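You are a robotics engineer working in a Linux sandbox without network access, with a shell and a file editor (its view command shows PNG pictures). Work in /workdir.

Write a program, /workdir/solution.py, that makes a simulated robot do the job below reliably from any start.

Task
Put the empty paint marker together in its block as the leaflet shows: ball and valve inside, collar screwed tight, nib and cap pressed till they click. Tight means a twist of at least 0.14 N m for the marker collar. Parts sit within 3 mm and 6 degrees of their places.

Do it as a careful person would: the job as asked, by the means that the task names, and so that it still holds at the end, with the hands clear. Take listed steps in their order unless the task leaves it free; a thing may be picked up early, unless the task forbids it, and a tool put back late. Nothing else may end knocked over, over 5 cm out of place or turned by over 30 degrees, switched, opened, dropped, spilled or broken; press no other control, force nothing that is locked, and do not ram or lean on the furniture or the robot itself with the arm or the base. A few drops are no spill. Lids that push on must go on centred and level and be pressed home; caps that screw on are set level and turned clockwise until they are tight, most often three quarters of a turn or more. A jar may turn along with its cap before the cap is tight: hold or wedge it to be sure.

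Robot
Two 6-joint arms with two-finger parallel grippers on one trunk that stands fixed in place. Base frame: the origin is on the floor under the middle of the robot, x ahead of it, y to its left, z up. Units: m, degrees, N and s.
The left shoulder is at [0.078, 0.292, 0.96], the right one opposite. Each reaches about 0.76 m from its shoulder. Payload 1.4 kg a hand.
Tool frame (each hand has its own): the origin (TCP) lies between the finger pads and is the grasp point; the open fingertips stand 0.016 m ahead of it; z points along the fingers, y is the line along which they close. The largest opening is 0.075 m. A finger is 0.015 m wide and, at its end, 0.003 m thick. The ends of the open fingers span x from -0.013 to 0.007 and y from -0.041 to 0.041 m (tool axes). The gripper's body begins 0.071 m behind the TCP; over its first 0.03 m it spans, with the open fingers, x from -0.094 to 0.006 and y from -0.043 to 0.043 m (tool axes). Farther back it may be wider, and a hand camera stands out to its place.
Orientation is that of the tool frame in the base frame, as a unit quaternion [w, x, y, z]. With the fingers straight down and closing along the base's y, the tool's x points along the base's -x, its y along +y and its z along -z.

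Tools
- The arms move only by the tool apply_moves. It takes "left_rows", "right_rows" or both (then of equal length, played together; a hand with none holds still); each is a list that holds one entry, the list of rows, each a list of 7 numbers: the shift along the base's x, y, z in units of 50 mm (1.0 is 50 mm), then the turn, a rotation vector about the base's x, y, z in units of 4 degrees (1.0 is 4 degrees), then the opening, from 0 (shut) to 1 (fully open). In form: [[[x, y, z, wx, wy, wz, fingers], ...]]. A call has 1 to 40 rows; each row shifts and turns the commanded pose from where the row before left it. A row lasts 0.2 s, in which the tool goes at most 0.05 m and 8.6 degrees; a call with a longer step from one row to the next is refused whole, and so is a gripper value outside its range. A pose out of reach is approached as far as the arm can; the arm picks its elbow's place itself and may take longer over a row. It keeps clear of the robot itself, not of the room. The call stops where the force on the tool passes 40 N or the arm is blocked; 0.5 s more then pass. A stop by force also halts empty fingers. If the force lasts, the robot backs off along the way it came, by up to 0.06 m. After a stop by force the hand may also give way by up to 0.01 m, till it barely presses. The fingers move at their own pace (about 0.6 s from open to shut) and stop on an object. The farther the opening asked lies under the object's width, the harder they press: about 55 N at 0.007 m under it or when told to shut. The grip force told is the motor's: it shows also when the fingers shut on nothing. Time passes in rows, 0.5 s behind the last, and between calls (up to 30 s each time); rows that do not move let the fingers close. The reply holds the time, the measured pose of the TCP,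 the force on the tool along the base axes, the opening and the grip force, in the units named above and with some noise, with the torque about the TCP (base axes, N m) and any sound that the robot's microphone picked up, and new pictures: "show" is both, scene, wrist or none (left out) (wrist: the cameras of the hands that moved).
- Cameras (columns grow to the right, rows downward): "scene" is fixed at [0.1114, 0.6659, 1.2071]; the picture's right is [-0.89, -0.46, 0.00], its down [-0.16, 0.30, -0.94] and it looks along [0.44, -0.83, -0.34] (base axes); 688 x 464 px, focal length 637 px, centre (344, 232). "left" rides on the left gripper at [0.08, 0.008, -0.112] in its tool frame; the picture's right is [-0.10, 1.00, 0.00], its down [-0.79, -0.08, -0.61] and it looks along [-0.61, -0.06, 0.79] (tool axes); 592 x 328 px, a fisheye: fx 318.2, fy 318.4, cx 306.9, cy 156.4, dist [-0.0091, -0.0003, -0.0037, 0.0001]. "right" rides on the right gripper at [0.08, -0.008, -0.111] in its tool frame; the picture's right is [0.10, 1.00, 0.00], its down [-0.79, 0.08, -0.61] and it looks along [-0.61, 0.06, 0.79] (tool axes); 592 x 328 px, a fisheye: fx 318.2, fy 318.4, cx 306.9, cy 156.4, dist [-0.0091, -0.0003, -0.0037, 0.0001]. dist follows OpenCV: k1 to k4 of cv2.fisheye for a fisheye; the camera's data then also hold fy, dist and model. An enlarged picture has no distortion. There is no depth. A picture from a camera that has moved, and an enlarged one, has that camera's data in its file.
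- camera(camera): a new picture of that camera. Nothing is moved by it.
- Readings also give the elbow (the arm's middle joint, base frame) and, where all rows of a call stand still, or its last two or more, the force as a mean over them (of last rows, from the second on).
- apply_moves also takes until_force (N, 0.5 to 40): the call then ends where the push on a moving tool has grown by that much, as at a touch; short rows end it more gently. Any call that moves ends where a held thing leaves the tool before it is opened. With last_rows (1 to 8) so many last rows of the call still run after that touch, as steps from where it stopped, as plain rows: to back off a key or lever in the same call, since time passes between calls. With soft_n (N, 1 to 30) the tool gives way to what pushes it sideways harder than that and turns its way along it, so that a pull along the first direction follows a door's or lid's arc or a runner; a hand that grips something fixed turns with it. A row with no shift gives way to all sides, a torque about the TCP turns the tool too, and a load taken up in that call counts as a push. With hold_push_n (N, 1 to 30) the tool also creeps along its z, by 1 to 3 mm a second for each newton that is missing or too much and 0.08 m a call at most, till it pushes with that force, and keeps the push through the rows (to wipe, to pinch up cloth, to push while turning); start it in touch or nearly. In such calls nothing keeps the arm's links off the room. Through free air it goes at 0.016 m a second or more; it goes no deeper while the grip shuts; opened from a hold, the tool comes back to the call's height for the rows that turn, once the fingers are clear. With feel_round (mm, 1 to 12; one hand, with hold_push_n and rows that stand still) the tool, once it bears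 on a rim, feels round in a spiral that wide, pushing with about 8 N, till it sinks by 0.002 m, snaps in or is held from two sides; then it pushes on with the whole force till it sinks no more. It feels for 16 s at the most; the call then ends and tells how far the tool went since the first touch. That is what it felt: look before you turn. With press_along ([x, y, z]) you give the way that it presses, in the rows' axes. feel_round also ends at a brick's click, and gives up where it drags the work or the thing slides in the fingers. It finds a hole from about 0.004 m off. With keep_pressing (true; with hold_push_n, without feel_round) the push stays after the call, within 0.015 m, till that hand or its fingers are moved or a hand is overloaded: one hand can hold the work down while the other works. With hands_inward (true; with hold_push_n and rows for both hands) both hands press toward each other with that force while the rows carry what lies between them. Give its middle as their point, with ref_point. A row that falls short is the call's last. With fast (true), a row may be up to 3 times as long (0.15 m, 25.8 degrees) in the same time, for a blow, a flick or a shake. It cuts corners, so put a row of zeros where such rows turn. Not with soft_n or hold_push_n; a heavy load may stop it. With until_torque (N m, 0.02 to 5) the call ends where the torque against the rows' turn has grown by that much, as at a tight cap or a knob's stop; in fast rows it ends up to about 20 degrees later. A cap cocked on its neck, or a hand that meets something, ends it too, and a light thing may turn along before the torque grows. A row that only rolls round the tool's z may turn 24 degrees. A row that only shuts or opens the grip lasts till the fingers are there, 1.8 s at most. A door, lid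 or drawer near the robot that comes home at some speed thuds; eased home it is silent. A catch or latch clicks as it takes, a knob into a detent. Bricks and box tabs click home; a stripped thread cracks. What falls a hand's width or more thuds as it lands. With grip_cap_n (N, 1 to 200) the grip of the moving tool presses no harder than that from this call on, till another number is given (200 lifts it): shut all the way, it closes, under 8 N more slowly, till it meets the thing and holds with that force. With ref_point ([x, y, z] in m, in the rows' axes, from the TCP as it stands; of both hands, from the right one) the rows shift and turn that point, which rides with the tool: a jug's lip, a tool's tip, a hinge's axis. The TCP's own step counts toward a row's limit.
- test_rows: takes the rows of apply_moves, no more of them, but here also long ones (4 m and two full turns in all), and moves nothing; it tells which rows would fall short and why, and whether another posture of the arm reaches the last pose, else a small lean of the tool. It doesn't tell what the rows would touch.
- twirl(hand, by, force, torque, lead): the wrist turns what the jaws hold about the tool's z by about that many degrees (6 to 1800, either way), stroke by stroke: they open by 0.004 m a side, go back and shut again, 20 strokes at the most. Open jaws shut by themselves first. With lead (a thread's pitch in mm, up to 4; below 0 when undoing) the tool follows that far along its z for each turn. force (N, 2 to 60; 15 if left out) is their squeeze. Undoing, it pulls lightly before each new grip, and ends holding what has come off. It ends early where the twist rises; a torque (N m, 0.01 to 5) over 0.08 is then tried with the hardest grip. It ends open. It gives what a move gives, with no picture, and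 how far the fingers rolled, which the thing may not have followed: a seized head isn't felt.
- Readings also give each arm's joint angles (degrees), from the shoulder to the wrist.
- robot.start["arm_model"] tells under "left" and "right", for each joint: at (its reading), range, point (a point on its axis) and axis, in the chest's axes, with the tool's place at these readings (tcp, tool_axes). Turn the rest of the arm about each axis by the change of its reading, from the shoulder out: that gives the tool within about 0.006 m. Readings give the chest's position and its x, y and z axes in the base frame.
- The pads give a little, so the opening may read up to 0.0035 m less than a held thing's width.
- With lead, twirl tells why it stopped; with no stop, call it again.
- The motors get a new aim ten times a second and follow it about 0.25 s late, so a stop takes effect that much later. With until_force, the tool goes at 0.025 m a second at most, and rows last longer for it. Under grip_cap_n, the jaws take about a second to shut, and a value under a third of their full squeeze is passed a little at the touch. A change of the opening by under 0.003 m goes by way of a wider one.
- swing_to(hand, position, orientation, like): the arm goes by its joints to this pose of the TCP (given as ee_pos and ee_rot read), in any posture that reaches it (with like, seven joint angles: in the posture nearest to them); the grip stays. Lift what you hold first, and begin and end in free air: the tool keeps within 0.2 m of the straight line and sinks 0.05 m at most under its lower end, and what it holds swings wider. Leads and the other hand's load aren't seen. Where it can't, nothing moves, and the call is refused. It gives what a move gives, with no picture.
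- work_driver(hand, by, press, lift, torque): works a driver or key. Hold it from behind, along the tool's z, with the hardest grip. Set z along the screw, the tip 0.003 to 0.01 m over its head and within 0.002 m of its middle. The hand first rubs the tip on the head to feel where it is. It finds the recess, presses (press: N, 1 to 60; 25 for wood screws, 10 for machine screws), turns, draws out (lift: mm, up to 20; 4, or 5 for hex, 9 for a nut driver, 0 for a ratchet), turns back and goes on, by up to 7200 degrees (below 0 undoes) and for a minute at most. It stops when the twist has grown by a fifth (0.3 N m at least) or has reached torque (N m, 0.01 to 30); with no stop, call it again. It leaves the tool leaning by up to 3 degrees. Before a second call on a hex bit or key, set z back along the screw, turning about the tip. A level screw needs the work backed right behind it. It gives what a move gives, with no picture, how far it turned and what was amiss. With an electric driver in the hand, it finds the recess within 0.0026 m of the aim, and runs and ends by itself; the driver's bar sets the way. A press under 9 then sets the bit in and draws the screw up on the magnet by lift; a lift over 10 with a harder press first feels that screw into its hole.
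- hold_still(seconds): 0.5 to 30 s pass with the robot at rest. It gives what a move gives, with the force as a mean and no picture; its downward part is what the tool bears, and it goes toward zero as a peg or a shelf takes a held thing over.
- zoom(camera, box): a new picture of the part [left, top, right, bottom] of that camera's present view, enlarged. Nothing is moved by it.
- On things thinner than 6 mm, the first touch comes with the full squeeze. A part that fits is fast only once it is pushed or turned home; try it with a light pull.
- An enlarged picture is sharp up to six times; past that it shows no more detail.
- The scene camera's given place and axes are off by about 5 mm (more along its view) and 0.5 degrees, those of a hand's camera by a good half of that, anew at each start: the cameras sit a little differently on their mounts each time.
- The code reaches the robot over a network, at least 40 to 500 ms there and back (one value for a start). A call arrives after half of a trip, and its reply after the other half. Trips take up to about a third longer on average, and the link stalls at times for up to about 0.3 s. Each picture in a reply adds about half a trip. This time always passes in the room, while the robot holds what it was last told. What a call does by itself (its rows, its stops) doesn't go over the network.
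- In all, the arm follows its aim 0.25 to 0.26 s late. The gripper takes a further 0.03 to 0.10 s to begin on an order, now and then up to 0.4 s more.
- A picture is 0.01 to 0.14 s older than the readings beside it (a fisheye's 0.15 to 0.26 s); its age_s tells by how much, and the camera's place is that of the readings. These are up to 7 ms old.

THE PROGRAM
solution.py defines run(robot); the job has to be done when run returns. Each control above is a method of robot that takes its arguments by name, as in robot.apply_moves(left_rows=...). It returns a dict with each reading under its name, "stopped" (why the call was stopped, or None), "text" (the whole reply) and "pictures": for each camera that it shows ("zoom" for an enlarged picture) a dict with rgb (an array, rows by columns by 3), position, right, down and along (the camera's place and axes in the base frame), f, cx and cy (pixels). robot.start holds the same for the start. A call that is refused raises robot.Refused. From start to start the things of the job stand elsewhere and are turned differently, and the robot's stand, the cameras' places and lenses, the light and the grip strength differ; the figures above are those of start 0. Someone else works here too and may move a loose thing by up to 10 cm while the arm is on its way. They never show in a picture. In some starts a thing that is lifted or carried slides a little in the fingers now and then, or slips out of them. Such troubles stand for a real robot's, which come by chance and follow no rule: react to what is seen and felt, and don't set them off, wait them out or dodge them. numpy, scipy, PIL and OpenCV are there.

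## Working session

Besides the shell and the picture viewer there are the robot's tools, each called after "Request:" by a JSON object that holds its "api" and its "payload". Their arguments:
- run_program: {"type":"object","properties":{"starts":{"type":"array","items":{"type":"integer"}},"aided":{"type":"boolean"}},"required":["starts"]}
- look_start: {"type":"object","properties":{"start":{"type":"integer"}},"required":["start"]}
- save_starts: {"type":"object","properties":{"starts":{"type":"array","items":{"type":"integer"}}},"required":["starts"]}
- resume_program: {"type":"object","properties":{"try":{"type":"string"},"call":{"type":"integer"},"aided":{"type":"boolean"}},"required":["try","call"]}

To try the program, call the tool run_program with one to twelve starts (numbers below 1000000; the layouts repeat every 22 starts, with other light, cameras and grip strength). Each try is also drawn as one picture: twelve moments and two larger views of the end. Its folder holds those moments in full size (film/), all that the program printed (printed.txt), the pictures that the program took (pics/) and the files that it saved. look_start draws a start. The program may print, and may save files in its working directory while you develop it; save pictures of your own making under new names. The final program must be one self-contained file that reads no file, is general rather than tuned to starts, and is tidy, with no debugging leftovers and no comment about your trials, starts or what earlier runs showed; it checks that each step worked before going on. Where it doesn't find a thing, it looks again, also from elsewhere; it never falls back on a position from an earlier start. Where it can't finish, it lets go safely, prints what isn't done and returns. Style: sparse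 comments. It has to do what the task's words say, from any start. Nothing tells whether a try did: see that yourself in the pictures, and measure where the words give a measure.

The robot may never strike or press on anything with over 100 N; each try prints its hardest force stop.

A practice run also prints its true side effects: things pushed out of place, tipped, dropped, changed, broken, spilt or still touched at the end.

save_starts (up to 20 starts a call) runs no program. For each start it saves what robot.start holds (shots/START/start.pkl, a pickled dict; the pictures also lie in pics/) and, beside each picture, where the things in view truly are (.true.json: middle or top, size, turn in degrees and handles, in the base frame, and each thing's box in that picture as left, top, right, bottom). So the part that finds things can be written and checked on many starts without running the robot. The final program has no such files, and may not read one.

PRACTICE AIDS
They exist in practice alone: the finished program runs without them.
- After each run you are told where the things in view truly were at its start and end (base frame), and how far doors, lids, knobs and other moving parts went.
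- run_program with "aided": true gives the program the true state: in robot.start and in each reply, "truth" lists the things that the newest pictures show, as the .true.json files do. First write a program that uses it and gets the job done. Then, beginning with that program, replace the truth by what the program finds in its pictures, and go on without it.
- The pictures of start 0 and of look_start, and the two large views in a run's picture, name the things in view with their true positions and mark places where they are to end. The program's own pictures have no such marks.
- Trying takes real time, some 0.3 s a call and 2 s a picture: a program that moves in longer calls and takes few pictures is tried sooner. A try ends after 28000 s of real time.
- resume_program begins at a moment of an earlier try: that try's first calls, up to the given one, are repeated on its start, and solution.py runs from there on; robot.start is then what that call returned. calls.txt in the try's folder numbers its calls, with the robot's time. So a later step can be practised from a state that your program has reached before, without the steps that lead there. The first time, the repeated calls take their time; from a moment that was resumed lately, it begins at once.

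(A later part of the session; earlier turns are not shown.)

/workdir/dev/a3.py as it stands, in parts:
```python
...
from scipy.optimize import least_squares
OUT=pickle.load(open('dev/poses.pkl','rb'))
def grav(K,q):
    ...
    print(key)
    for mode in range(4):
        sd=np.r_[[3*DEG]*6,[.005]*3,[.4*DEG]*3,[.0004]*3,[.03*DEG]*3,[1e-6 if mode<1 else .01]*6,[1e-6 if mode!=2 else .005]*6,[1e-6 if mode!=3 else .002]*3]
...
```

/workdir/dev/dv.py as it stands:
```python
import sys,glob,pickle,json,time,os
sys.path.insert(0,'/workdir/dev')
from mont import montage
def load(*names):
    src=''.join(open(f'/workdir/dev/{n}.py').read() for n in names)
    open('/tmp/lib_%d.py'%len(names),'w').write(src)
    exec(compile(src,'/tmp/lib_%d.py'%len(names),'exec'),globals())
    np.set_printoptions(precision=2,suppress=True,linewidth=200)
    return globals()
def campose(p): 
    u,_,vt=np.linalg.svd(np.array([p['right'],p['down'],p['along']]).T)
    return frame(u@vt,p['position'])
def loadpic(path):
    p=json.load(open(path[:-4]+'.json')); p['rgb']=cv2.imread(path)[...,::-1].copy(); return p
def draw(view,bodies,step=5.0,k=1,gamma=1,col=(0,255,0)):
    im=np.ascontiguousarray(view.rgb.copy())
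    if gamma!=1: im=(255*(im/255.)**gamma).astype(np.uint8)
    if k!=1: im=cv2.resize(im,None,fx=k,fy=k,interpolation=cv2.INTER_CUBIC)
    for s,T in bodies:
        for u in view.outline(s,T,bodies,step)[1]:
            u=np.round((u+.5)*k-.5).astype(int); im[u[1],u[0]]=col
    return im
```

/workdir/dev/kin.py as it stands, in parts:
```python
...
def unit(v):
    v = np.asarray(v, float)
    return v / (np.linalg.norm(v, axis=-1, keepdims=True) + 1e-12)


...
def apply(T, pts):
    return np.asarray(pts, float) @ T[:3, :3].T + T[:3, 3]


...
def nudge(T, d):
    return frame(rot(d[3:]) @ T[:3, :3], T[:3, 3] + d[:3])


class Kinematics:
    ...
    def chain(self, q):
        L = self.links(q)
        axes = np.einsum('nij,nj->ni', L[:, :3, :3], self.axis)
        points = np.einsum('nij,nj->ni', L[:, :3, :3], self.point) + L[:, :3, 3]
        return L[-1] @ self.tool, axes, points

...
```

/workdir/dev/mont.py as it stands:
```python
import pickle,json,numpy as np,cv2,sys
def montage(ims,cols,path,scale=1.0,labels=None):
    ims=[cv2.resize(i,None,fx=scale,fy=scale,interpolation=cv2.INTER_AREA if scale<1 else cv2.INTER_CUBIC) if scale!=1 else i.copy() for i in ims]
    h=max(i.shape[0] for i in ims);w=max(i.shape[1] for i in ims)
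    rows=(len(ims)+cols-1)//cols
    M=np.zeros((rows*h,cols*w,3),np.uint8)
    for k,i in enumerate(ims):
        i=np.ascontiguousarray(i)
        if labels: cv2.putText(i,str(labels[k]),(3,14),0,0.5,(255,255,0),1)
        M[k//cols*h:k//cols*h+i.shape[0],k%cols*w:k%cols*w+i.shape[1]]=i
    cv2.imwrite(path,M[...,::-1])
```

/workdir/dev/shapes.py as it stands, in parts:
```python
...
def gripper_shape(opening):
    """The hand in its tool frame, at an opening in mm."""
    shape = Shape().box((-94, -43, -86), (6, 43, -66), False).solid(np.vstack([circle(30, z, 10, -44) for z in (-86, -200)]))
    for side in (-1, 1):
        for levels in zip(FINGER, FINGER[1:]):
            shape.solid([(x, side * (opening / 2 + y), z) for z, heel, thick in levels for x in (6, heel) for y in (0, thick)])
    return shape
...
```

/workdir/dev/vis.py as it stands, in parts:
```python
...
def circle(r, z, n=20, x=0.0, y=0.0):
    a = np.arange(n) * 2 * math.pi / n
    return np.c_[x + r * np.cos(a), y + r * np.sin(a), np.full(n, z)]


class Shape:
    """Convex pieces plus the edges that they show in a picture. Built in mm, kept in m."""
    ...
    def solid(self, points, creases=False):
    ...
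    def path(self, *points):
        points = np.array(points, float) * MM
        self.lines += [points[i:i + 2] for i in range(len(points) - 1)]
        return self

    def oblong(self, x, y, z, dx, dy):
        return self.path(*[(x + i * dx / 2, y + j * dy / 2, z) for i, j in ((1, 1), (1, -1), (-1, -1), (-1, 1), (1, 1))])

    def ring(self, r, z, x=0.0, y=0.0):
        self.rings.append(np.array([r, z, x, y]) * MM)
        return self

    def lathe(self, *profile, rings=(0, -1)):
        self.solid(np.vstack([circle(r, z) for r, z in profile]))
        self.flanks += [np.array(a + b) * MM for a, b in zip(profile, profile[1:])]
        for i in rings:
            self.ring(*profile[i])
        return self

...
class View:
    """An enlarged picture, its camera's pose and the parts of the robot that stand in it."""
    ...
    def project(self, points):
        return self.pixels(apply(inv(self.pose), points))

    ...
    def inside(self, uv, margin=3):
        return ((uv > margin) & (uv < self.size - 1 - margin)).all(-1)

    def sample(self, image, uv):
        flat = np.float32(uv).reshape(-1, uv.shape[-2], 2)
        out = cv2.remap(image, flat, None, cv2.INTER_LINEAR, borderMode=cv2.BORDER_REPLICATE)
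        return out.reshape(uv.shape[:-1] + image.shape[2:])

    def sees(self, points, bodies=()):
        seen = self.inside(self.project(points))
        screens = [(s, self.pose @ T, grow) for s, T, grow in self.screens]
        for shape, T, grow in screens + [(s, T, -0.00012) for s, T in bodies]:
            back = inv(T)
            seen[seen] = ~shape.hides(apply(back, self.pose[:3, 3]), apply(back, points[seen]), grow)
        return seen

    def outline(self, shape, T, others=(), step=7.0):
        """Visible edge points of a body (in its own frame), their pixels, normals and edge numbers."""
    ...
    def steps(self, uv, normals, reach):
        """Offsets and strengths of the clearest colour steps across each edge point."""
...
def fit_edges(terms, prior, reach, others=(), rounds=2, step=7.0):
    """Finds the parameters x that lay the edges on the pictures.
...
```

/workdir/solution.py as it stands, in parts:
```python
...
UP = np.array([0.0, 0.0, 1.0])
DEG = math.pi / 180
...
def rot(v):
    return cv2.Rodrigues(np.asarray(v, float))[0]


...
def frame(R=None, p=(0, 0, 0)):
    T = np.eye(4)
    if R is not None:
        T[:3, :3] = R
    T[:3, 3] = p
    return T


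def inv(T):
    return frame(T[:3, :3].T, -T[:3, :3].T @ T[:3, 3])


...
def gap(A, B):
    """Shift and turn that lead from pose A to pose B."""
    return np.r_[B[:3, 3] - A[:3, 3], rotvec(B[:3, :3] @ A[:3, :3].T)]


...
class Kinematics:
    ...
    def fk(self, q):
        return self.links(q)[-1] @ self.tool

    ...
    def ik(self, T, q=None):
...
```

View /workdir/dev/m1.png

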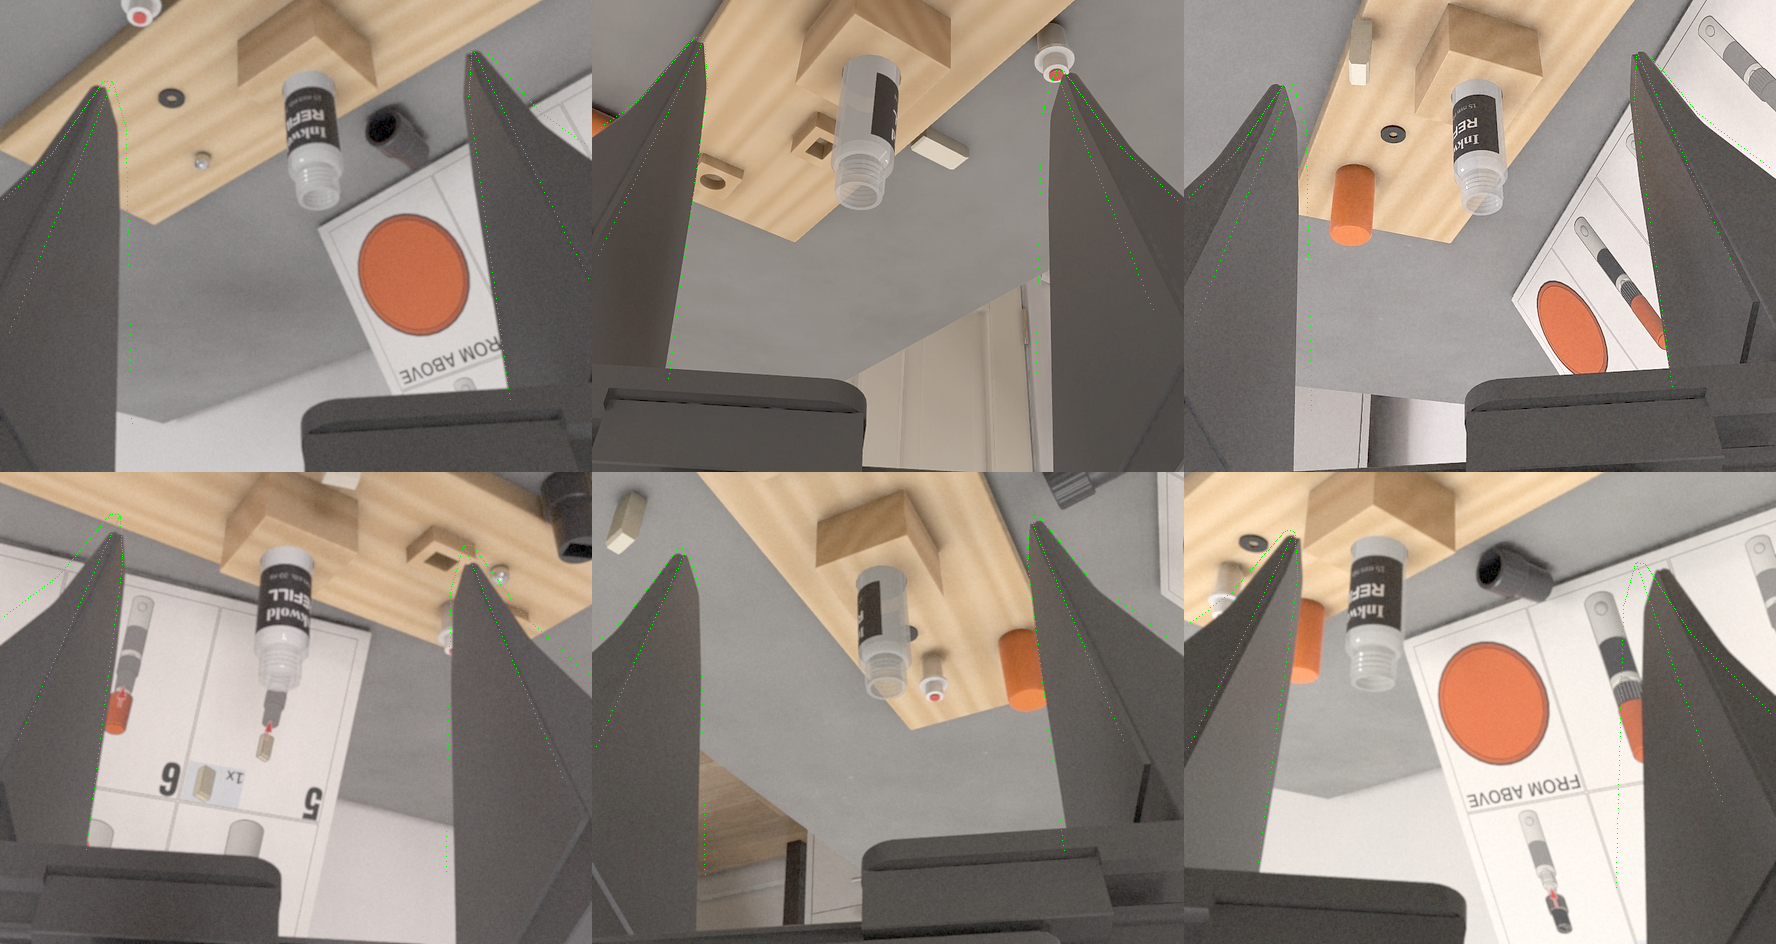

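```bash
cd /workdir; cat > dev/a5.py <<'E'
import sys;sys.path.insert(0,'dev')
import functools,dv;dv.functools=functools;globals().update(dv.load('kin','vis','shapes'))
OUT=pickle.load(open('dev/poses.pkl','rb'))
for st in (5,0,13):
    s,TR,pics,logs=pickle.load(open(f'runs/007_start{st}/log.pkl','rb'))
    for h in ('left','right'):
        ps=[p for p in pics if p['cam']==h]; k=np.zeros(4)
        for it in range(3):
          H=np.zeros((4,4));g=np.zeros(4);sup=[];each=[]
          for p,o in zip(ps,OUT[st,h]):
            K=Kinematics(s['arm_model'][h],np.array([0,0,.96]))
            C=inv(o['B'])@o['true'];T=C@inv(campose(p))@K.fk(p['q'])
            v=View(p,C,[(gripper_shape(round(p['o']*1000)),T,0.004)])
            def place(x):
                y=x[6:]+k;A=np.eye(4);A[0,0]+=y[0]+y[3];A[1,1]+=y[0]-y[3];A[:2,2]=y[1:3]
                return C@A@inv(C)@nudge(np.eye(4),x[:6])
            pr=np.array([.01]*3+[.05]*3+[.03 if it<2 else 1e-6]*4)
            v.sees=lambda pts,b=(),v=v:View.sees(v,apply(np.linalg.inv(b[0][1]),pts),[(BOARD,np.eye(4))])&v.inside(v.project(pts))
            f=fit_edges([(v,BOARD,place)],pr,0.003)
            I=np.linalg.inv(np.linalg.inv(f.info+np.diag(pr**-2))[6:,6:]);g+=I@f.x[6:];H+=I-np.diag(pr[6:]**-2);sup.append(f.support[0]);each.append(f.x[6]+k[0])
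            if it==2: o['true']=o['B']@inv(nudge(np.eye(4),f.x[:6]))@C;o['info']=f.info[:6,:6];o['sup']=f.support[0]
          if it<2:k=k+np.linalg.solve(H,g)
          if it==1: print(st,h,s['pictures'][h]['f'],s['pictures'][h]['cx'],k*100,np.sqrt(np.diag(np.linalg.inv(H)))*100,np.mean(sup),np.std(each)*100)
pickle.dump(OUT,open('dev/poses2.pkl','wb'))
E
python3 dev/a5.py; sed -i 's/poses.pkl/poses2.pkl/; s/for mode in range(4)/for mode in range(3)/' dev/a3.py; python3 dev/a3.py
```

```text
5 left 318.2 306.9 [-0.74  0.02 -0.06  0.1 ] [0.22 0.09 0.34 0.05] 0.8174262886188263 0.5439288363746564
5 right 318.2 306.9 [-1.56 -0.52 -0.16 -0.07] [0.23 0.14 0.36 0.07] 0.8385344036190734 0.8668078516915837
0 left 318.2 306.9 [-1.1  -0.19 -0.99  0.09] [0.21 0.11 0.34 0.05] 0.8293377842363033 0.9848514894203679
0 right 318.2 306.9 [-2.75 -1.03 -1.2  -0.05] [0.28 0.13 0.37 0.07] 0.6078832394026741 2.6271145304980656
13 left 318.2 306.9 [-1.06  0.29 -0.17  0.04] [0.25 0.12 0.36 0.06] 0.831391575230165 1.4173808744531375
13 right 318.2 306.9 [-2.19  0.19 -0.87  0.13] [0.21 0.08 0.31 0.05] 0.8026285166021959 1.6589925368618106
(5, 'left')
   0 [0.89 0.26 0.55 0.15 0.06 0.07] [ 0.05  0.1   0.2  -0.99 -0.03 -1.73 -1.71  3.3   1.92] [7. 9. 9.]
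   1 [0.89 0.33 0.53 0.19 0.08 0.07] [ 0.    0.08  0.27  0.08  0.84  0.   -1.53  2.51  2.31] [7. 8. 9.]
   2 [0.54 0.19 0.43 0.18 0.09 0.1 ] [-0.04 -0.01  0.01  0.02  0.02  0.03] [5. 6. 7.]
(5, 'right')
   0 [0.35 0.47 0.58 0.18 0.1  0.09] [ 0.87 -0.22  0.55 -1.86  1.04 -0.73  1.03  4.32  1.35] [ 9.  9. 10.]
   1 [0.38 0.37 0.57 0.17 0.06 0.1 ] [ 0.    0.07 -0.11  0.11 -0.46  0.    0.95  4.87  1.31] [9. 9. 9.]
   2 [0.34 0.27 0.54 0.14 0.05 0.08] [-0.03 -0.    0.    0.01  0.    0.04] [7. 8. 8.]
(0, 'left')
   0 [0.68 0.31 0.66 0.26 0.28 0.09] [-0.45  0.27 -0.17  0.3  -0.48 -2.45  0.59  3.13 -1.  ] [5. 7. 9.]
   1 [0.6  0.26 0.75 0.29 0.28 0.1 ] [ 0.    0.07  0.39  0.24 -0.67 -0.    0.21  2.04 -0.27] [5. 7. 9.]
   2 [0.64 0.29 0.85 0.24 0.27 0.08] [-0.04 -0.02  0.01 -0.   -0.04 -0.02] [5. 7. 7.]
(0, 'right')
   0 [0.94 0.7  1.19 0.09 0.9  0.35] [-1.13  2.05 -2.22  3.15  0.06  0.23 -7.61  3.26  0.28] [4. 5. 8.]
   1 [0.93 0.64 1.   0.07 0.93 0.35] [ 0.    0.05 -0.15  0.18  0.1   0.   -7.28  3.26  1.12] [4. 5. 8.]
   2 [0.46 0.08 0.42 0.07 0.67 0.3 ] [-0.01  0.01  0.05 -0.    0.13  0.06] [2. 4. 5.]
(13, 'left')
   0 [0.41 0.67 0.41 0.23 0.11 0.12] [ 0.02  0.35  0.13  0.81  1.3  -0.89  4.07  5.75 -5.29] [ 5.  7. 21.]
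   1 [0.42 0.59 0.42 0.22 0.1  0.12] [ 0.    0.02 -0.02  0.56 -0.82 -0.    4.15  4.87 -4.71] [ 6.  7. 21.]
   2 [0.33 0.45 0.43 0.25 0.09 0.11] [-0.02 -0.01 -0.01 -0.01  0.02  0.01] [ 5.  7. 21.]
(13, 'right')
   0 [0.8  1.67 1.08 0.37 0.3  0.28] [ 1.2  -0.46  0.53 -3.51  0.49  4.22  3.33 -3.81  3.62] [17. 18. 18.]
   1 [0.67 0.85 0.7  0.48 0.32 0.28] [ 0.    0.12 -0.15 -0.77  0.91 -0.    4.45  0.33  0.78] [11. 12. 15.]
   2 [0.49 0.77 0.7  0.39 0.35 0.27] [-0.02  0.02 -0.   -0.07  0.04  0.04] [13. 14. 16.]
```

```bash
cd /workdir; cat > dev/a6.py <<'E'
import sys;sys.path.insert(0,'dev')
import functools,dv;dv.functools=functools;globals().update(dv.load('kin','vis','shapes'))
OUT=pickle.load(open('dev/poses.pkl','rb'))
B2=(Shape().box((-200,-65,-18),(200,65,0),False).oblong(0,0,0,400,130).box((-26,-26,0),(26,26,36),False).oblong(0,0,36,52,52).oblong(-85,-20,12,16.3,11.3).ring(7.7,8,-160,15).ring(8.15,1.4,85,-20))
def grav(K,q):
    T,ax,pt=K.chain(q)
    ms=[(1,1.5,(pt[1]+pt[2])/2),(2,1.0,(pt[2]+pt[3])/2),(3,.47,pt[4]),(4,.4,apply(T,K.wrist)),(5,.7,apply(T,[-.04,0,-.1]))]
    return np.array([sum(np.cross(c-pt[j],[0,0,-9.81*m])@ax[j] for l,m,c in ms if l>=j) for j in range(6)])
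def res1(o,C,k):
    c=apply(inv(C),o['P']);xy=c[:,:2]/c[:,2:];xy=xy*(1+k[0]+k[3]*(xy**2).sum(1,keepdims=True))+k[1:3]
    return ((xy*o['f']+o['c']-o['m'])*o['n']).sum(1)
def gn(fun,n,it=6):
    z=np.zeros(n)
    for i in range(it):
        r=fun(z);J=np.stack([(fun(z+d)-r)/1e-4 for d in np.eye(n)*1e-4],1);w=1/(1+(r/max(.5,2*np.median(abs(r))))**2)
        H=J.T@(J*w[:,None])+np.eye(n);z=z-np.linalg.solve(H,J.T@(w*r)+z)
    return z,fun(z),H
MO={}
for st in (5,0,13):
    s,TR,pics,logs=pickle.load(open(f'runs/007_start{st}/log.pkl','rb'))
    for h in ('left','right'):
        K=Kinematics(s['arm_model'][h],np.array([0,0,.96]));O=[]
        for p,o in zip([p for p in pics if p['cam']==h],OUT[st,h]):
            if o['sup']<.65: continue
            C=inv(o['B'])@o['true'];T=C@inv(campose(p))@K.fk(p['q'])
            v=View(p,C,[(gripper_shape(round(p['o']*1000)),T,0.006)])
            P,uv,n,ids=v.outline(B2,np.eye(4));off,stg=v.steps(uv,n,4);b=np.argmax(stg*np.exp(-off**2/8),1);i=np.arange(len(b));m=(stg[i,b]>.5)&(abs(off[i,b])<2.5)
            o.update(P=P[m],n=n[m],m=(uv+n*off[i,b][:,None])[m],f=v.f,c=v.centre,C=C);O.append(o)
        M=inv(K.fk(O[0]['q']))@O[0]['read']; M=nudge(M,np.mean([gap(M,inv(K.fk(x['q']))@x['read']) for x in O],0))
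        H=np.zeros((4,4));g=np.zeros(4);rr=[]
        for o in O:
            o['q2']=K.ik(o['read']@inv(M),o['q']);o['g']=grav(K,o['q'])
            z,r,Hh=gn(lambda z:res1(o,nudge(o['C'],z[:6]*.05),z[6:]*.05),10);I=np.linalg.inv(np.linalg.inv(Hh)[6:,6:]);g+=I@z[6:];H+=I-np.eye(4);rr.append(np.median(abs(r)))
        print(st,h,'free',np.linalg.solve(H,g)*5,np.mean(rr).round(3))
        for mode in range(4):
            e=1e-7
            sd=np.r_[[3*DEG]*6,[.005]*3,[.4*DEG]*3,[.0004]*3,[.03*DEG]*3,[.005]*6,[.003 if mode>2 else e]*6,[.03 if mode>0 else e],[.02 if mode>1 else e]*3]
            def fun(z):
                p=z*sd
                return np.concatenate([res1(x,inv(x['B'])@nudge(np.eye(4),p[12:18])@K.fk(x['q2']+p[:6]+p[18:24]*x['g']+p[24:30]*x['dir'])@M@nudge(np.eye(4),p[6:12]),p[30:]) for x in O])
            z,r,_=gn(fun,34);p=z*sd
            print('  ',mode,np.median(abs(r)).round(3),'mount',p[6:9]*1000,p[9:12]/DEG,'k',p[30:]*100,*((p[:6]/DEG,p[18:24]/DEG,p[24:30]/DEG) if mode==3 else ()))
        MO[st,h]=(M@nudge(np.eye(4),p[6:12]),p[30:])
pickle.dump(MO,open('dev/mounts.pkl','wb'))
E
time python3 dev/a6.py
```

```text
5 left free [-0.63 -0.03 -0.65 -0.2 ] 0.082
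   0 0.304 mount [-1.44  2.42  0.11] [0.32 0.36 0.34] k [ 0. -0. -0. -0.]
   1 0.306 mount [-1.46  2.56 -0.5 ] [0.34 0.36 0.34] k [ 0.21 -0.    0.    0.  ]
   2 0.304 mount [-1.59  2.67 -1.47] [0.19 0.34 0.33] k [ 0.44 -0.09  0.29 -0.03]
   3 0.266 mount [-1.16  2.73 -0.67] [0.38 0.28 0.28] k [ 0.08 -0.04 -0.12 -0.16] [-0.01 -0.76 -0.57 -1.12 -0.07 -1.83] [0.   0.06 0.2  0.05 0.43 0.  ] [-0.05  0.    0.02  0.01  0.01  0.02]
5 right free [-0.28 -0.31  0.56 -0.14] 0.059
   0 0.344 mount [ 1.4   5.79 -3.  ] [-0.21 -0.41 -0.37] k [-0. -0.  0.  0.]
   1 0.338 mount [ 1.29  5.77 -2.21] [-0.21 -0.4  -0.36] k [-0.25 -0.    0.    0.  ]
   2 0.325 mount [ 1.34  5.71 -2.32] [-0.06 -0.38 -0.35] k [-0.22  0.06 -0.19  0.7 ]
   3 0.292 mount [ 1.53  6.46 -2.62] [-0.04 -0.38 -0.35] k [-0.31  0.13 -0.27  0.46] [ 0.58 -0.45  1.33 -2.4   0.77 -1.12] [ 0.    0.03 -0.08  0.16  0.06 -0.  ] [-0.04 -0.01 -0.01 -0.01  0.01 -0.01]
0 left free [-0.39  0.   -0.23 -0.4 ] 0.083
   0 0.408 mount [ 0.53  2.42 -6.09] [-0.08  0.44  0.39] k [ 0. -0. -0. -0.]
   1 0.407 mount [ 0.54  2.54 -6.69] [-0.08  0.44  0.39] k [ 0.18 -0.   -0.    0.  ]
   2 0.41 mount [ 0.45  2.45 -5.81] [0.14 0.4  0.36] k [ 0.04 -0.12 -0.37  0.04]
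   3 0.29 mount [ 0.78  2.1  -5.83] [0.16 0.43 0.38] k [ 0.15 -0.03 -0.51  0.04] [-0.52  0.36 -0.41 -0.05 -0.53 -2.52] [ 0.    0.    0.05  0.44 -0.05 -0.  ] [-0.03 -0.03  0.01 -0.01 -0.01  0.01]
0 right free [-0.76  0.05 -0.47 -0.66] 0.073
   0 0.478 mount [-1.43  3.42 -6.76] [-0.06 -0.33 -0.21] k [-0. -0. -0. -0.]
   1 0.478 mount [-1.44  3.42 -6.78] [-0.06 -0.33 -0.21] k [ 0.01 -0.   -0.   -0.  ]
   2 0.481 mount [-1.64  3.31 -5.94] [ 0.06 -0.37 -0.23] k [-0.18 -0.13 -0.26  0.07]
   3 0.385 mount [-1.65  2.91 -4.  ] [ 0.27 -0.32 -0.2 ] k [-0.74 -0.1  -0.67 -0.09] [-0.43  2.   -2.46  2.58  0.6   0.93] [ 0.   -0.04  0.15  0.7  -0.41  0.  ] [-0.03 -0.01 -0.   -0.03  0.05  0.03]
13 left free [-0.15  0.22  0.31 -0.25] 0.058
   0 0.352 mount [ 3.82  3.1  -8.5 ] [-0.07  0.32  0.2 ] k [ 0.  0. -0.  0.]
   1 0.348 mount [ 3.82  3.   -8.97] [-0.08  0.32  0.2 ] k [0.18 0.   0.   0.  ]
   2 0.34 mount [ 3.96  3.12 -9.73] [-0.24  0.41  0.26] k [ 0.33  0.24  0.31 -0.06]
   3 0.29 mount [ 4.05  3.97 -9.34] [-0.12  0.34  0.21] k [-0.01  0.04  0.05  0.17] [-0.1   0.08  0.36  0.88  1.27 -1.04] [ 0.    0.02 -0.05  0.46  0.28 -0.  ] [-0.05  0.02  0.01  0.   -0.01  0.02]
13 right free [-0.3   0.08 -0.06 -0.2 ] 0.073
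   0 0.371 mount [ 2.64  0.99 -5.3 ] [ 0.22 -0.6  -0.42] k [ 0. -0. -0. -0.]
   1 0.375 mount [ 2.66  1.26 -6.48] [ 0.25 -0.6  -0.43] k [ 0.36 -0.    0.   -0.  ]
   2 0.363 mount [ 2.12  1.4  -9.82] [-0.28 -0.84 -0.6 ] k [ 1.16 -0.73  1.02 -0.32]
   3 0.32 mount [  2.18   0.93 -11.03] [-0.4  -0.79 -0.55] k [ 1.41 -0.62  1.28 -0.34] [ 0.8  -1.47  2.95 -4.42  0.35  3.92] [ 0.    0.11 -0.31  0.19  0.62 -0.  ] [-0.02  0.01  0.01 -0.03  0.02  0.02]
real	0m22.282s
user	0m36.410s
sys	0m0.203s
```

```bash
cd /workdir; cat > dev/a4.py <<'E'
import sys;sys.path.insert(0,'dev')
import functools,dv;dv.functools=functools;globals().update(dv.load('kin','vis','shapes'))
from scipy.optimize import least_squares
MO=pickle.load(open('dev/mounts.pkl','rb'))
L0=np.array([[(6,2.4,14),(6,6.3,-8)],[(6,7.3,-11),(6,21.5,-45)],[(-9,0,12),(-45,1,-26)],[(4,0,16),(-4,0,16)],[(6,.6,15.6),(6,1.4,15.6)]],float)*MM
def lines(y):
    L=L0.copy();L[:3,:,1]+=y[:6].reshape(3,2);L[3,:,1]+=y[6];L[4,:,2]+=y[7];return L
V=[];keys=list(MO);GIV={}
for st in (5,0,13):
    s,TR,pics,logs=pickle.load(open(f'runs/007_start{st}/log.pkl','rb'))
    for p in pics:
        if p['tag']=='fingers':
            V.append((keys.index((st,p['hand'])),View(p,MO[st,p['hand']][0]),p['o']))
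            GIV[st,p['hand']]=inv(Kinematics(s['arm_model'][p['hand']],np.array([0,0,.96])).fk(p['q']))@campose(p)
print([o for _,_,o in V])
def pts(x,k,o,e,side,t):
    L=lines(x[:8])[e];P=L[0]+(L[1]-L[0])*t[:,None];P[:,1]=side*(P[:,1]+o/2);return P+x[8+3*k:11+3*k]
x=np.zeros(26)
for reach in (22,12,6,3):
    C=[]
    for k,v,o in V:
        for e in range(5):
            if e in(2,3) and o<.01 or e==4 and reach>6: continue
            for side in(-1,1):
                t=np.linspace(0,1,[12,12,12,4,2][e]);uv=v.project(pts(x,k,o,e,side,t));n=np.tile(unit(uv[-1]-uv[0])[::-1]*[1,-1],(len(t),1))
                cen=v.project(np.array([-3,side*(o/2+.002)*1000,-3])*MM+x[8+3*k:11+3*k]);n*=np.sign((uv.mean(0)-cen)@n[0])
                s_=np.arange(-reach,reach+.1,.25);pr=v.sample(v.soft,uv[:,None]+n[:,None]*s_[:,None]).mean(-1);g=pr[:,4:]-pr[:,:-4];b=np.argmax(g/(np.roll(pr,8,1)[:,:-4]+10)**(2*(reach>3)),1)
                m=v.inside(uv,10)
                C.append((k,v,o,e,side,t[m],n[m],(uv+n*s_[2:-2][b][:,None])[m]))
    r=least_squares(lambda x:np.concatenate([((v.project(pts(x,k,o,e,side,t))-m)*n).sum(1) for k,v,o,e,side,t,n,m in C]+[x[:7]/.002,x[7:8]/.0001]),x,loss='cauchy',f_scale=max(.5,reach/6),x_scale=1e-3);x=r.x
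    print(reach,np.median(abs(r.fun)))
print(lines(x[:8]).reshape(5,6)*1000)
for k,key in enumerate(keys): print(key,'vs handeye',x[8+3*k:11+3*k]*1000,'cam vs given',(MO[key][0][:3,3]-x[8+3*k:11+3*k]-GIV[key][:3,3])@GIV[key][:3,:3]*1000)
E
python3 dev/a4.py
```

```text
[0.075, 0.0, 0.075, 0.0, 0.075, 0.0, 0.075, 0.0, 0.075, 0.0, 0.075, 0.0]
22 0.6133436515447519
12 0.5349394674218647
6 0.4955020725796684
3 0.431050017277438
[[  6.     1.86  14.     6.     5.79  -8.  ]
 [  6.     6.38 -11.     6.    20.53 -45.  ]
 [ -9.    -1.34  12.   -45.     1.16 -26.  ]
 [  4.    -0.96  16.    -4.    -0.96  16.  ]
 [  6.     0.6   15.6    6.     1.4   15.6 ]]
(5, 'left') vs handeye [ 2.02 -1.2  -5.14] cam vs given [0.39 1.21 4.78]
(5, 'right') vs handeye [ 3.02  1.11 -7.52] cam vs given [0.81 4.07 5.1 ]
(0, 'left') vs handeye [ 3.62 -1.04 -4.38] cam vs given [1.68 2.42 0.04]
(0, 'right') vs handeye [-0.61 -0.03 -2.42] cam vs given [-1.19  0.98 -2.33]
(13, 'left') vs handeye [ 2.22  0.37 -6.54] cam vs given [ 4.4   1.87 -2.86]
(13, 'right') vs handeye [  6.55   0.4  -13.69] cam vs given [ 1.08 -2.37  3.77]
```

```bash
cd /workdir
cat > dev/shapes.py <<'E'


BOARD = (Shape().box((-200, -65, -18), (200, 65, 0), False).oblong(0, 0, 0, 400, 130)
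         .box((-26, -26, 0), (26, 26, 36), False).oblong(0, 0, 36, 51.9, 51.9)
         .box((-100, -32, 0), (-70, -8, 12), False).oblong(-85, -20, 12, 29.9, 23.9).oblong(-85, -20, 12, 16.3, 11.3)
         .box((-174, 1, 0), (-146, 29, 8), False).oblong(-160, 15, 8, 27.9, 27.9).ring(7.7, 8, -160, 15)
         .solid(np.vstack([circle(8, z, 12, 85, -20) for z in (0, 1.4)])).ring(8.15, 1.4, 85, -20))
for _x, _y in itertools.product((-26, 26), repeat=2):
    BOARD.path((_x, _y, 2), (_x, _y, 35))
BARREL = Shape().lathe((13, 36), (13, 86), (10, 90), rings=()).lathe((10, 90), (10, 104), rings=(1,))
STAND = (Shape().box((-60, -425, 800), (175, 425, 870), False)
         .solid(np.vstack([circle(35, z, 8, -20) for z in (870, 1500)])))
FINGER = ((16, -6, 2), (-9, -29, 6.5), (-36, -57, 18), (-51, -97, 24), (-68, -97, 24))


@functools.lru_cache(maxsize=None)
def hand_shape(opening):
    """The hand in its tool frame, at an opening in mm."""
    shape = Shape().box((-94, -43, -86), (6, 43, -66), False)
    shape.solid(np.vstack([circle(30, z, 10, -44) for z in (-86, -200)]))
    for side in (-1, 1):
        for levels in zip(FINGER, FINGER[1:]):
            shape.solid([(x, side * (opening / 2 + y), z)
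                         for z, heel, thick in levels for x in (6, heel) for y in (0, thick)])
    return shape
E
cat > dev/find.py <<'E'


# ---------------------------------------------------------------- finding the board and the leaflet

def hues(view):
    """Redness, yellowness and brightness of each pixel, against the grey that fills most of a picture."""
    log = np.log(view.soft + 12)
    red, yellow = log[..., 0] - log[..., 1], log[..., 1] - log[..., 2]
    bright = view.soft.mean(-1)
    grey = (np.abs(red) + np.abs(yellow) < 0.22) & (bright > 50)
    if grey.mean() > 0.03:
        red, yellow = red - np.median(red[grey]), yellow - np.median(yellow[grey])
    return red, yellow, bright


def level(x, y, z, yaw):
    return frame(rot(yaw * UP), (x, y, z))


def refine(views, shape, T, prior, reaches, others=(), step=7.0):
    for reach in reaches:
        fit = fit_edges([(v, shape, functools.partial(nudge, T)) for v in views], prior, reach, others, step=step)
        T = nudge(T, fit.x)
    return T, fit


def mean_support(fit):
    return float(fit.support @ fit.counts / (fit.counts.sum() + 10))


def locate_board(view, heights):
    """The board's pose as this view has it, and how well its edges agree."""
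    red, yellow, bright = hues(view)
    wood = (red > 0.1) & (yellow > 0.22) & (red < yellow)
    vote = np.float32(wood) - np.float32((yellow < 0.15) & (bright > 55))
    cell, half = 0.006, 42
    grid = np.stack(np.meshgrid(np.arange(0, 1.0, cell), np.arange(-0.65, 0.65, cell), [0.0], indexing='ij'), -1)[:, :, 0]
    stamp = np.stack(np.meshgrid(*[np.arange(-half, half + 1) * cell] * 2, [0.0], indexing='ij'), -1)[:, :, 0]
    stamps = []
    for yaw in np.arange(0, 180, 3) * DEG:
        out = (np.abs(stamp @ rot(yaw * UP))[..., :2] - [0.205, 0.07]).max(-1)
        stamps.append((yaw, np.float32(out < 0) - np.float32((out > 0) & (out < 0.04))))
    guesses = []
    for z in heights:
        uv = view.project(grid + (z - 0.009) * UP)
        plan = view.sample(vote, uv) * view.inside(uv)
        matches = [(cv2.minMaxLoc(cv2.matchTemplate(plan, s, cv2.TM_CCORR))[1::2], yaw) for yaw, s in stamps]
        (score, (j, i)), yaw = max(matches)
        guesses.append((score, *grid[i + half, j + half, :2], z, yaw))
    best = None, 0.0
    for _, x, y, z, yaw in sorted(guesses)[-3:]:
        for turn, slide in itertools.product((0, math.pi), (0, -0.02, 0.02)):
            T = level(x, y, z, yaw + turn) @ frame(None, (slide, 0, 0))
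            T, fit = refine([view], BOARD, T, [0.02] * 3 + [0.04] * 3, (0.02, 0.008), [(BARREL, T)])
            if mean_support(fit) > best[1] and fit.counts[0] > 40:
                best = T, mean_support(fit)
    return best
E
cat > dev/a7.py <<'E'
import sys;sys.path.insert(0,'dev')
import functools,dv;dv.functools=functools;globals().update(dv.load('kin','vis','shapes','find'))
def truth(s):
    T={}
    for k in (s%22,s%22+22):
        for f in glob.glob(f'shots/{k}/pics/*.true.json'):
            for t in json.load(open(f))['things']: T[t['name']]=t
    return T
ims=[];out=[]
for s in range(40):
    d=pickle.load(open(f'shots/{s}/start.pkl','rb'));p=d['pictures']['scene'];v=View(p,campose(p),[(STAND,np.eye(4),0.01)])
    t0=time.time();T,sup=locate_board(v,np.arange(0.68,0.85,0.02));TR=truth(s)
    t=TR['marker filling board'];B=level(*t['centre'][:2],.758,t['yaw']*DEG);g=gap(B,T)
    out.append('%d: %.2f %.0fmm %.1fdeg'%(s,sup,np.linalg.norm(g[:3])*1000,np.linalg.norm(g[3:])/DEG))
    if s in(5,12):
        v.pose=B@inv(T)@v.pose;t=TR['paint marker leaflet'];L=level(*t['centre'][:2],.74,t['yaw']*DEG)@frame(rot([62*DEG,0,0]),[0,-.0965,.002])
        g=np.stack(np.meshgrid(np.arange(-.25,.25,.001),np.arange(.32,-.03,-.001),[0.]),-1)[:,:,0];ims.append(v.sample(v.rgb,v.project(apply(L,g))))
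print(' | '.join(out),time.time()-t0);montage(ims,2,'dev/m1.png')
E
python3 dev/a7.py
```

```text
Traceback (most recent call last):
  File "/workdir/dev/a7.py", line 13, in <module>
    t=TR['marker filling board'];B=level(*t['centre'][:2],.758,t['yaw']*DEG);g=gap(B,T)
      ~~^^^^^^^^^^^^^^^^^^^^^^^^
KeyError: 'marker filling board'
```

View /workdir/dev/m1.png

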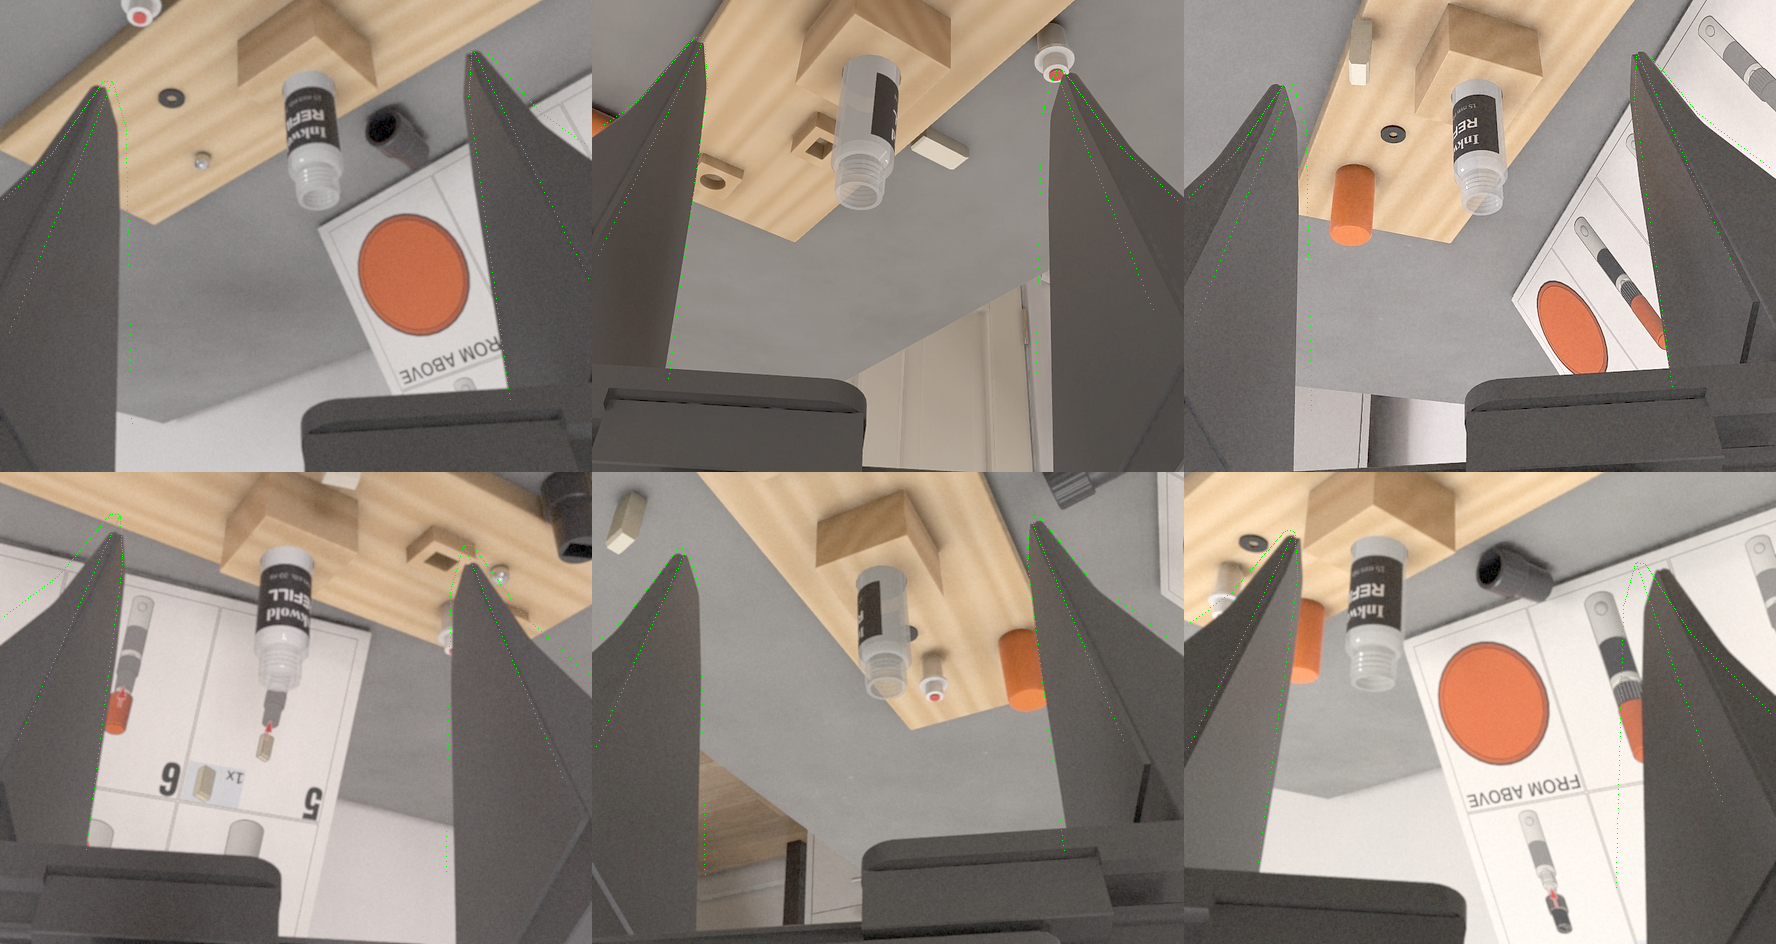

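```bash
cd /workdir; rm dev/m1.png; sed -i "s/    t=TR\['marker filling board'\];B=/    if 'marker filling board' not in TR: out.append('%d: %.2f %s'%(s,sup,T[:3,3]*1000));continue\n    t=TR['marker filling board'];B=/" dev/a7.py; python3 dev/a7.py
```

```text
0: 0.86 19mm 0.8deg | 1: 0.81 7mm 0.5deg | 2: 0.82 14mm 0.3deg | 3: 0.81 17mm 0.7deg | 4: 0.84 13mm 0.4deg | 5: 0.87 11mm 0.3deg | 6: 0.86 9mm 0.5deg | 7: 0.83 [568.05 -52.48 757.22] | 8: 0.82 14mm 0.4deg | 9: 0.87 5mm 0.1deg | 10: 0.77 15mm 0.4deg | 11: 0.87 10mm 0.5deg | 12: 0.85 9mm 0.8deg | 13: 0.85 2mm 0.5deg | 14: 0.86 2mm 0.2deg | 15: 0.85 12mm 0.2deg | 16: 0.83 7mm 0.3deg | 17: 0.80 7mm 0.4deg | 18: 0.85 11mm 0.7deg | 19: 0.85 10mm 0.3deg | 20: 0.84 12mm 0.6deg | 21: 0.85 7mm 0.4deg | 22: 0.85 6mm 0.7deg | 23: 0.78 14mm 0.9deg | 24: 0.84 6mm 0.2deg | 25: 0.85 14mm 0.7deg | 26: 0.84 22mm 0.7deg | 27: 0.86 10mm 0.4deg | 28: 0.85 7mm 0.4deg | 29: 0.78 [535.28 -99.66 783.69] | 30: 0.85 7mm 0.3deg | 31: 0.87 7mm 0.2deg | 32: 0.74 29mm 1.4deg | 33: 0.86 5mm 0.4deg | 34: 0.85 4mm 0.4deg | 35: 0.86 10mm 0.5deg | 36: 0.86 9mm 0.4deg | 37: 0.86 11mm 0.5deg | 38: 0.86 13mm 0.2deg | 39: 0.82 10mm 0.9deg 0.5214235782623291
```

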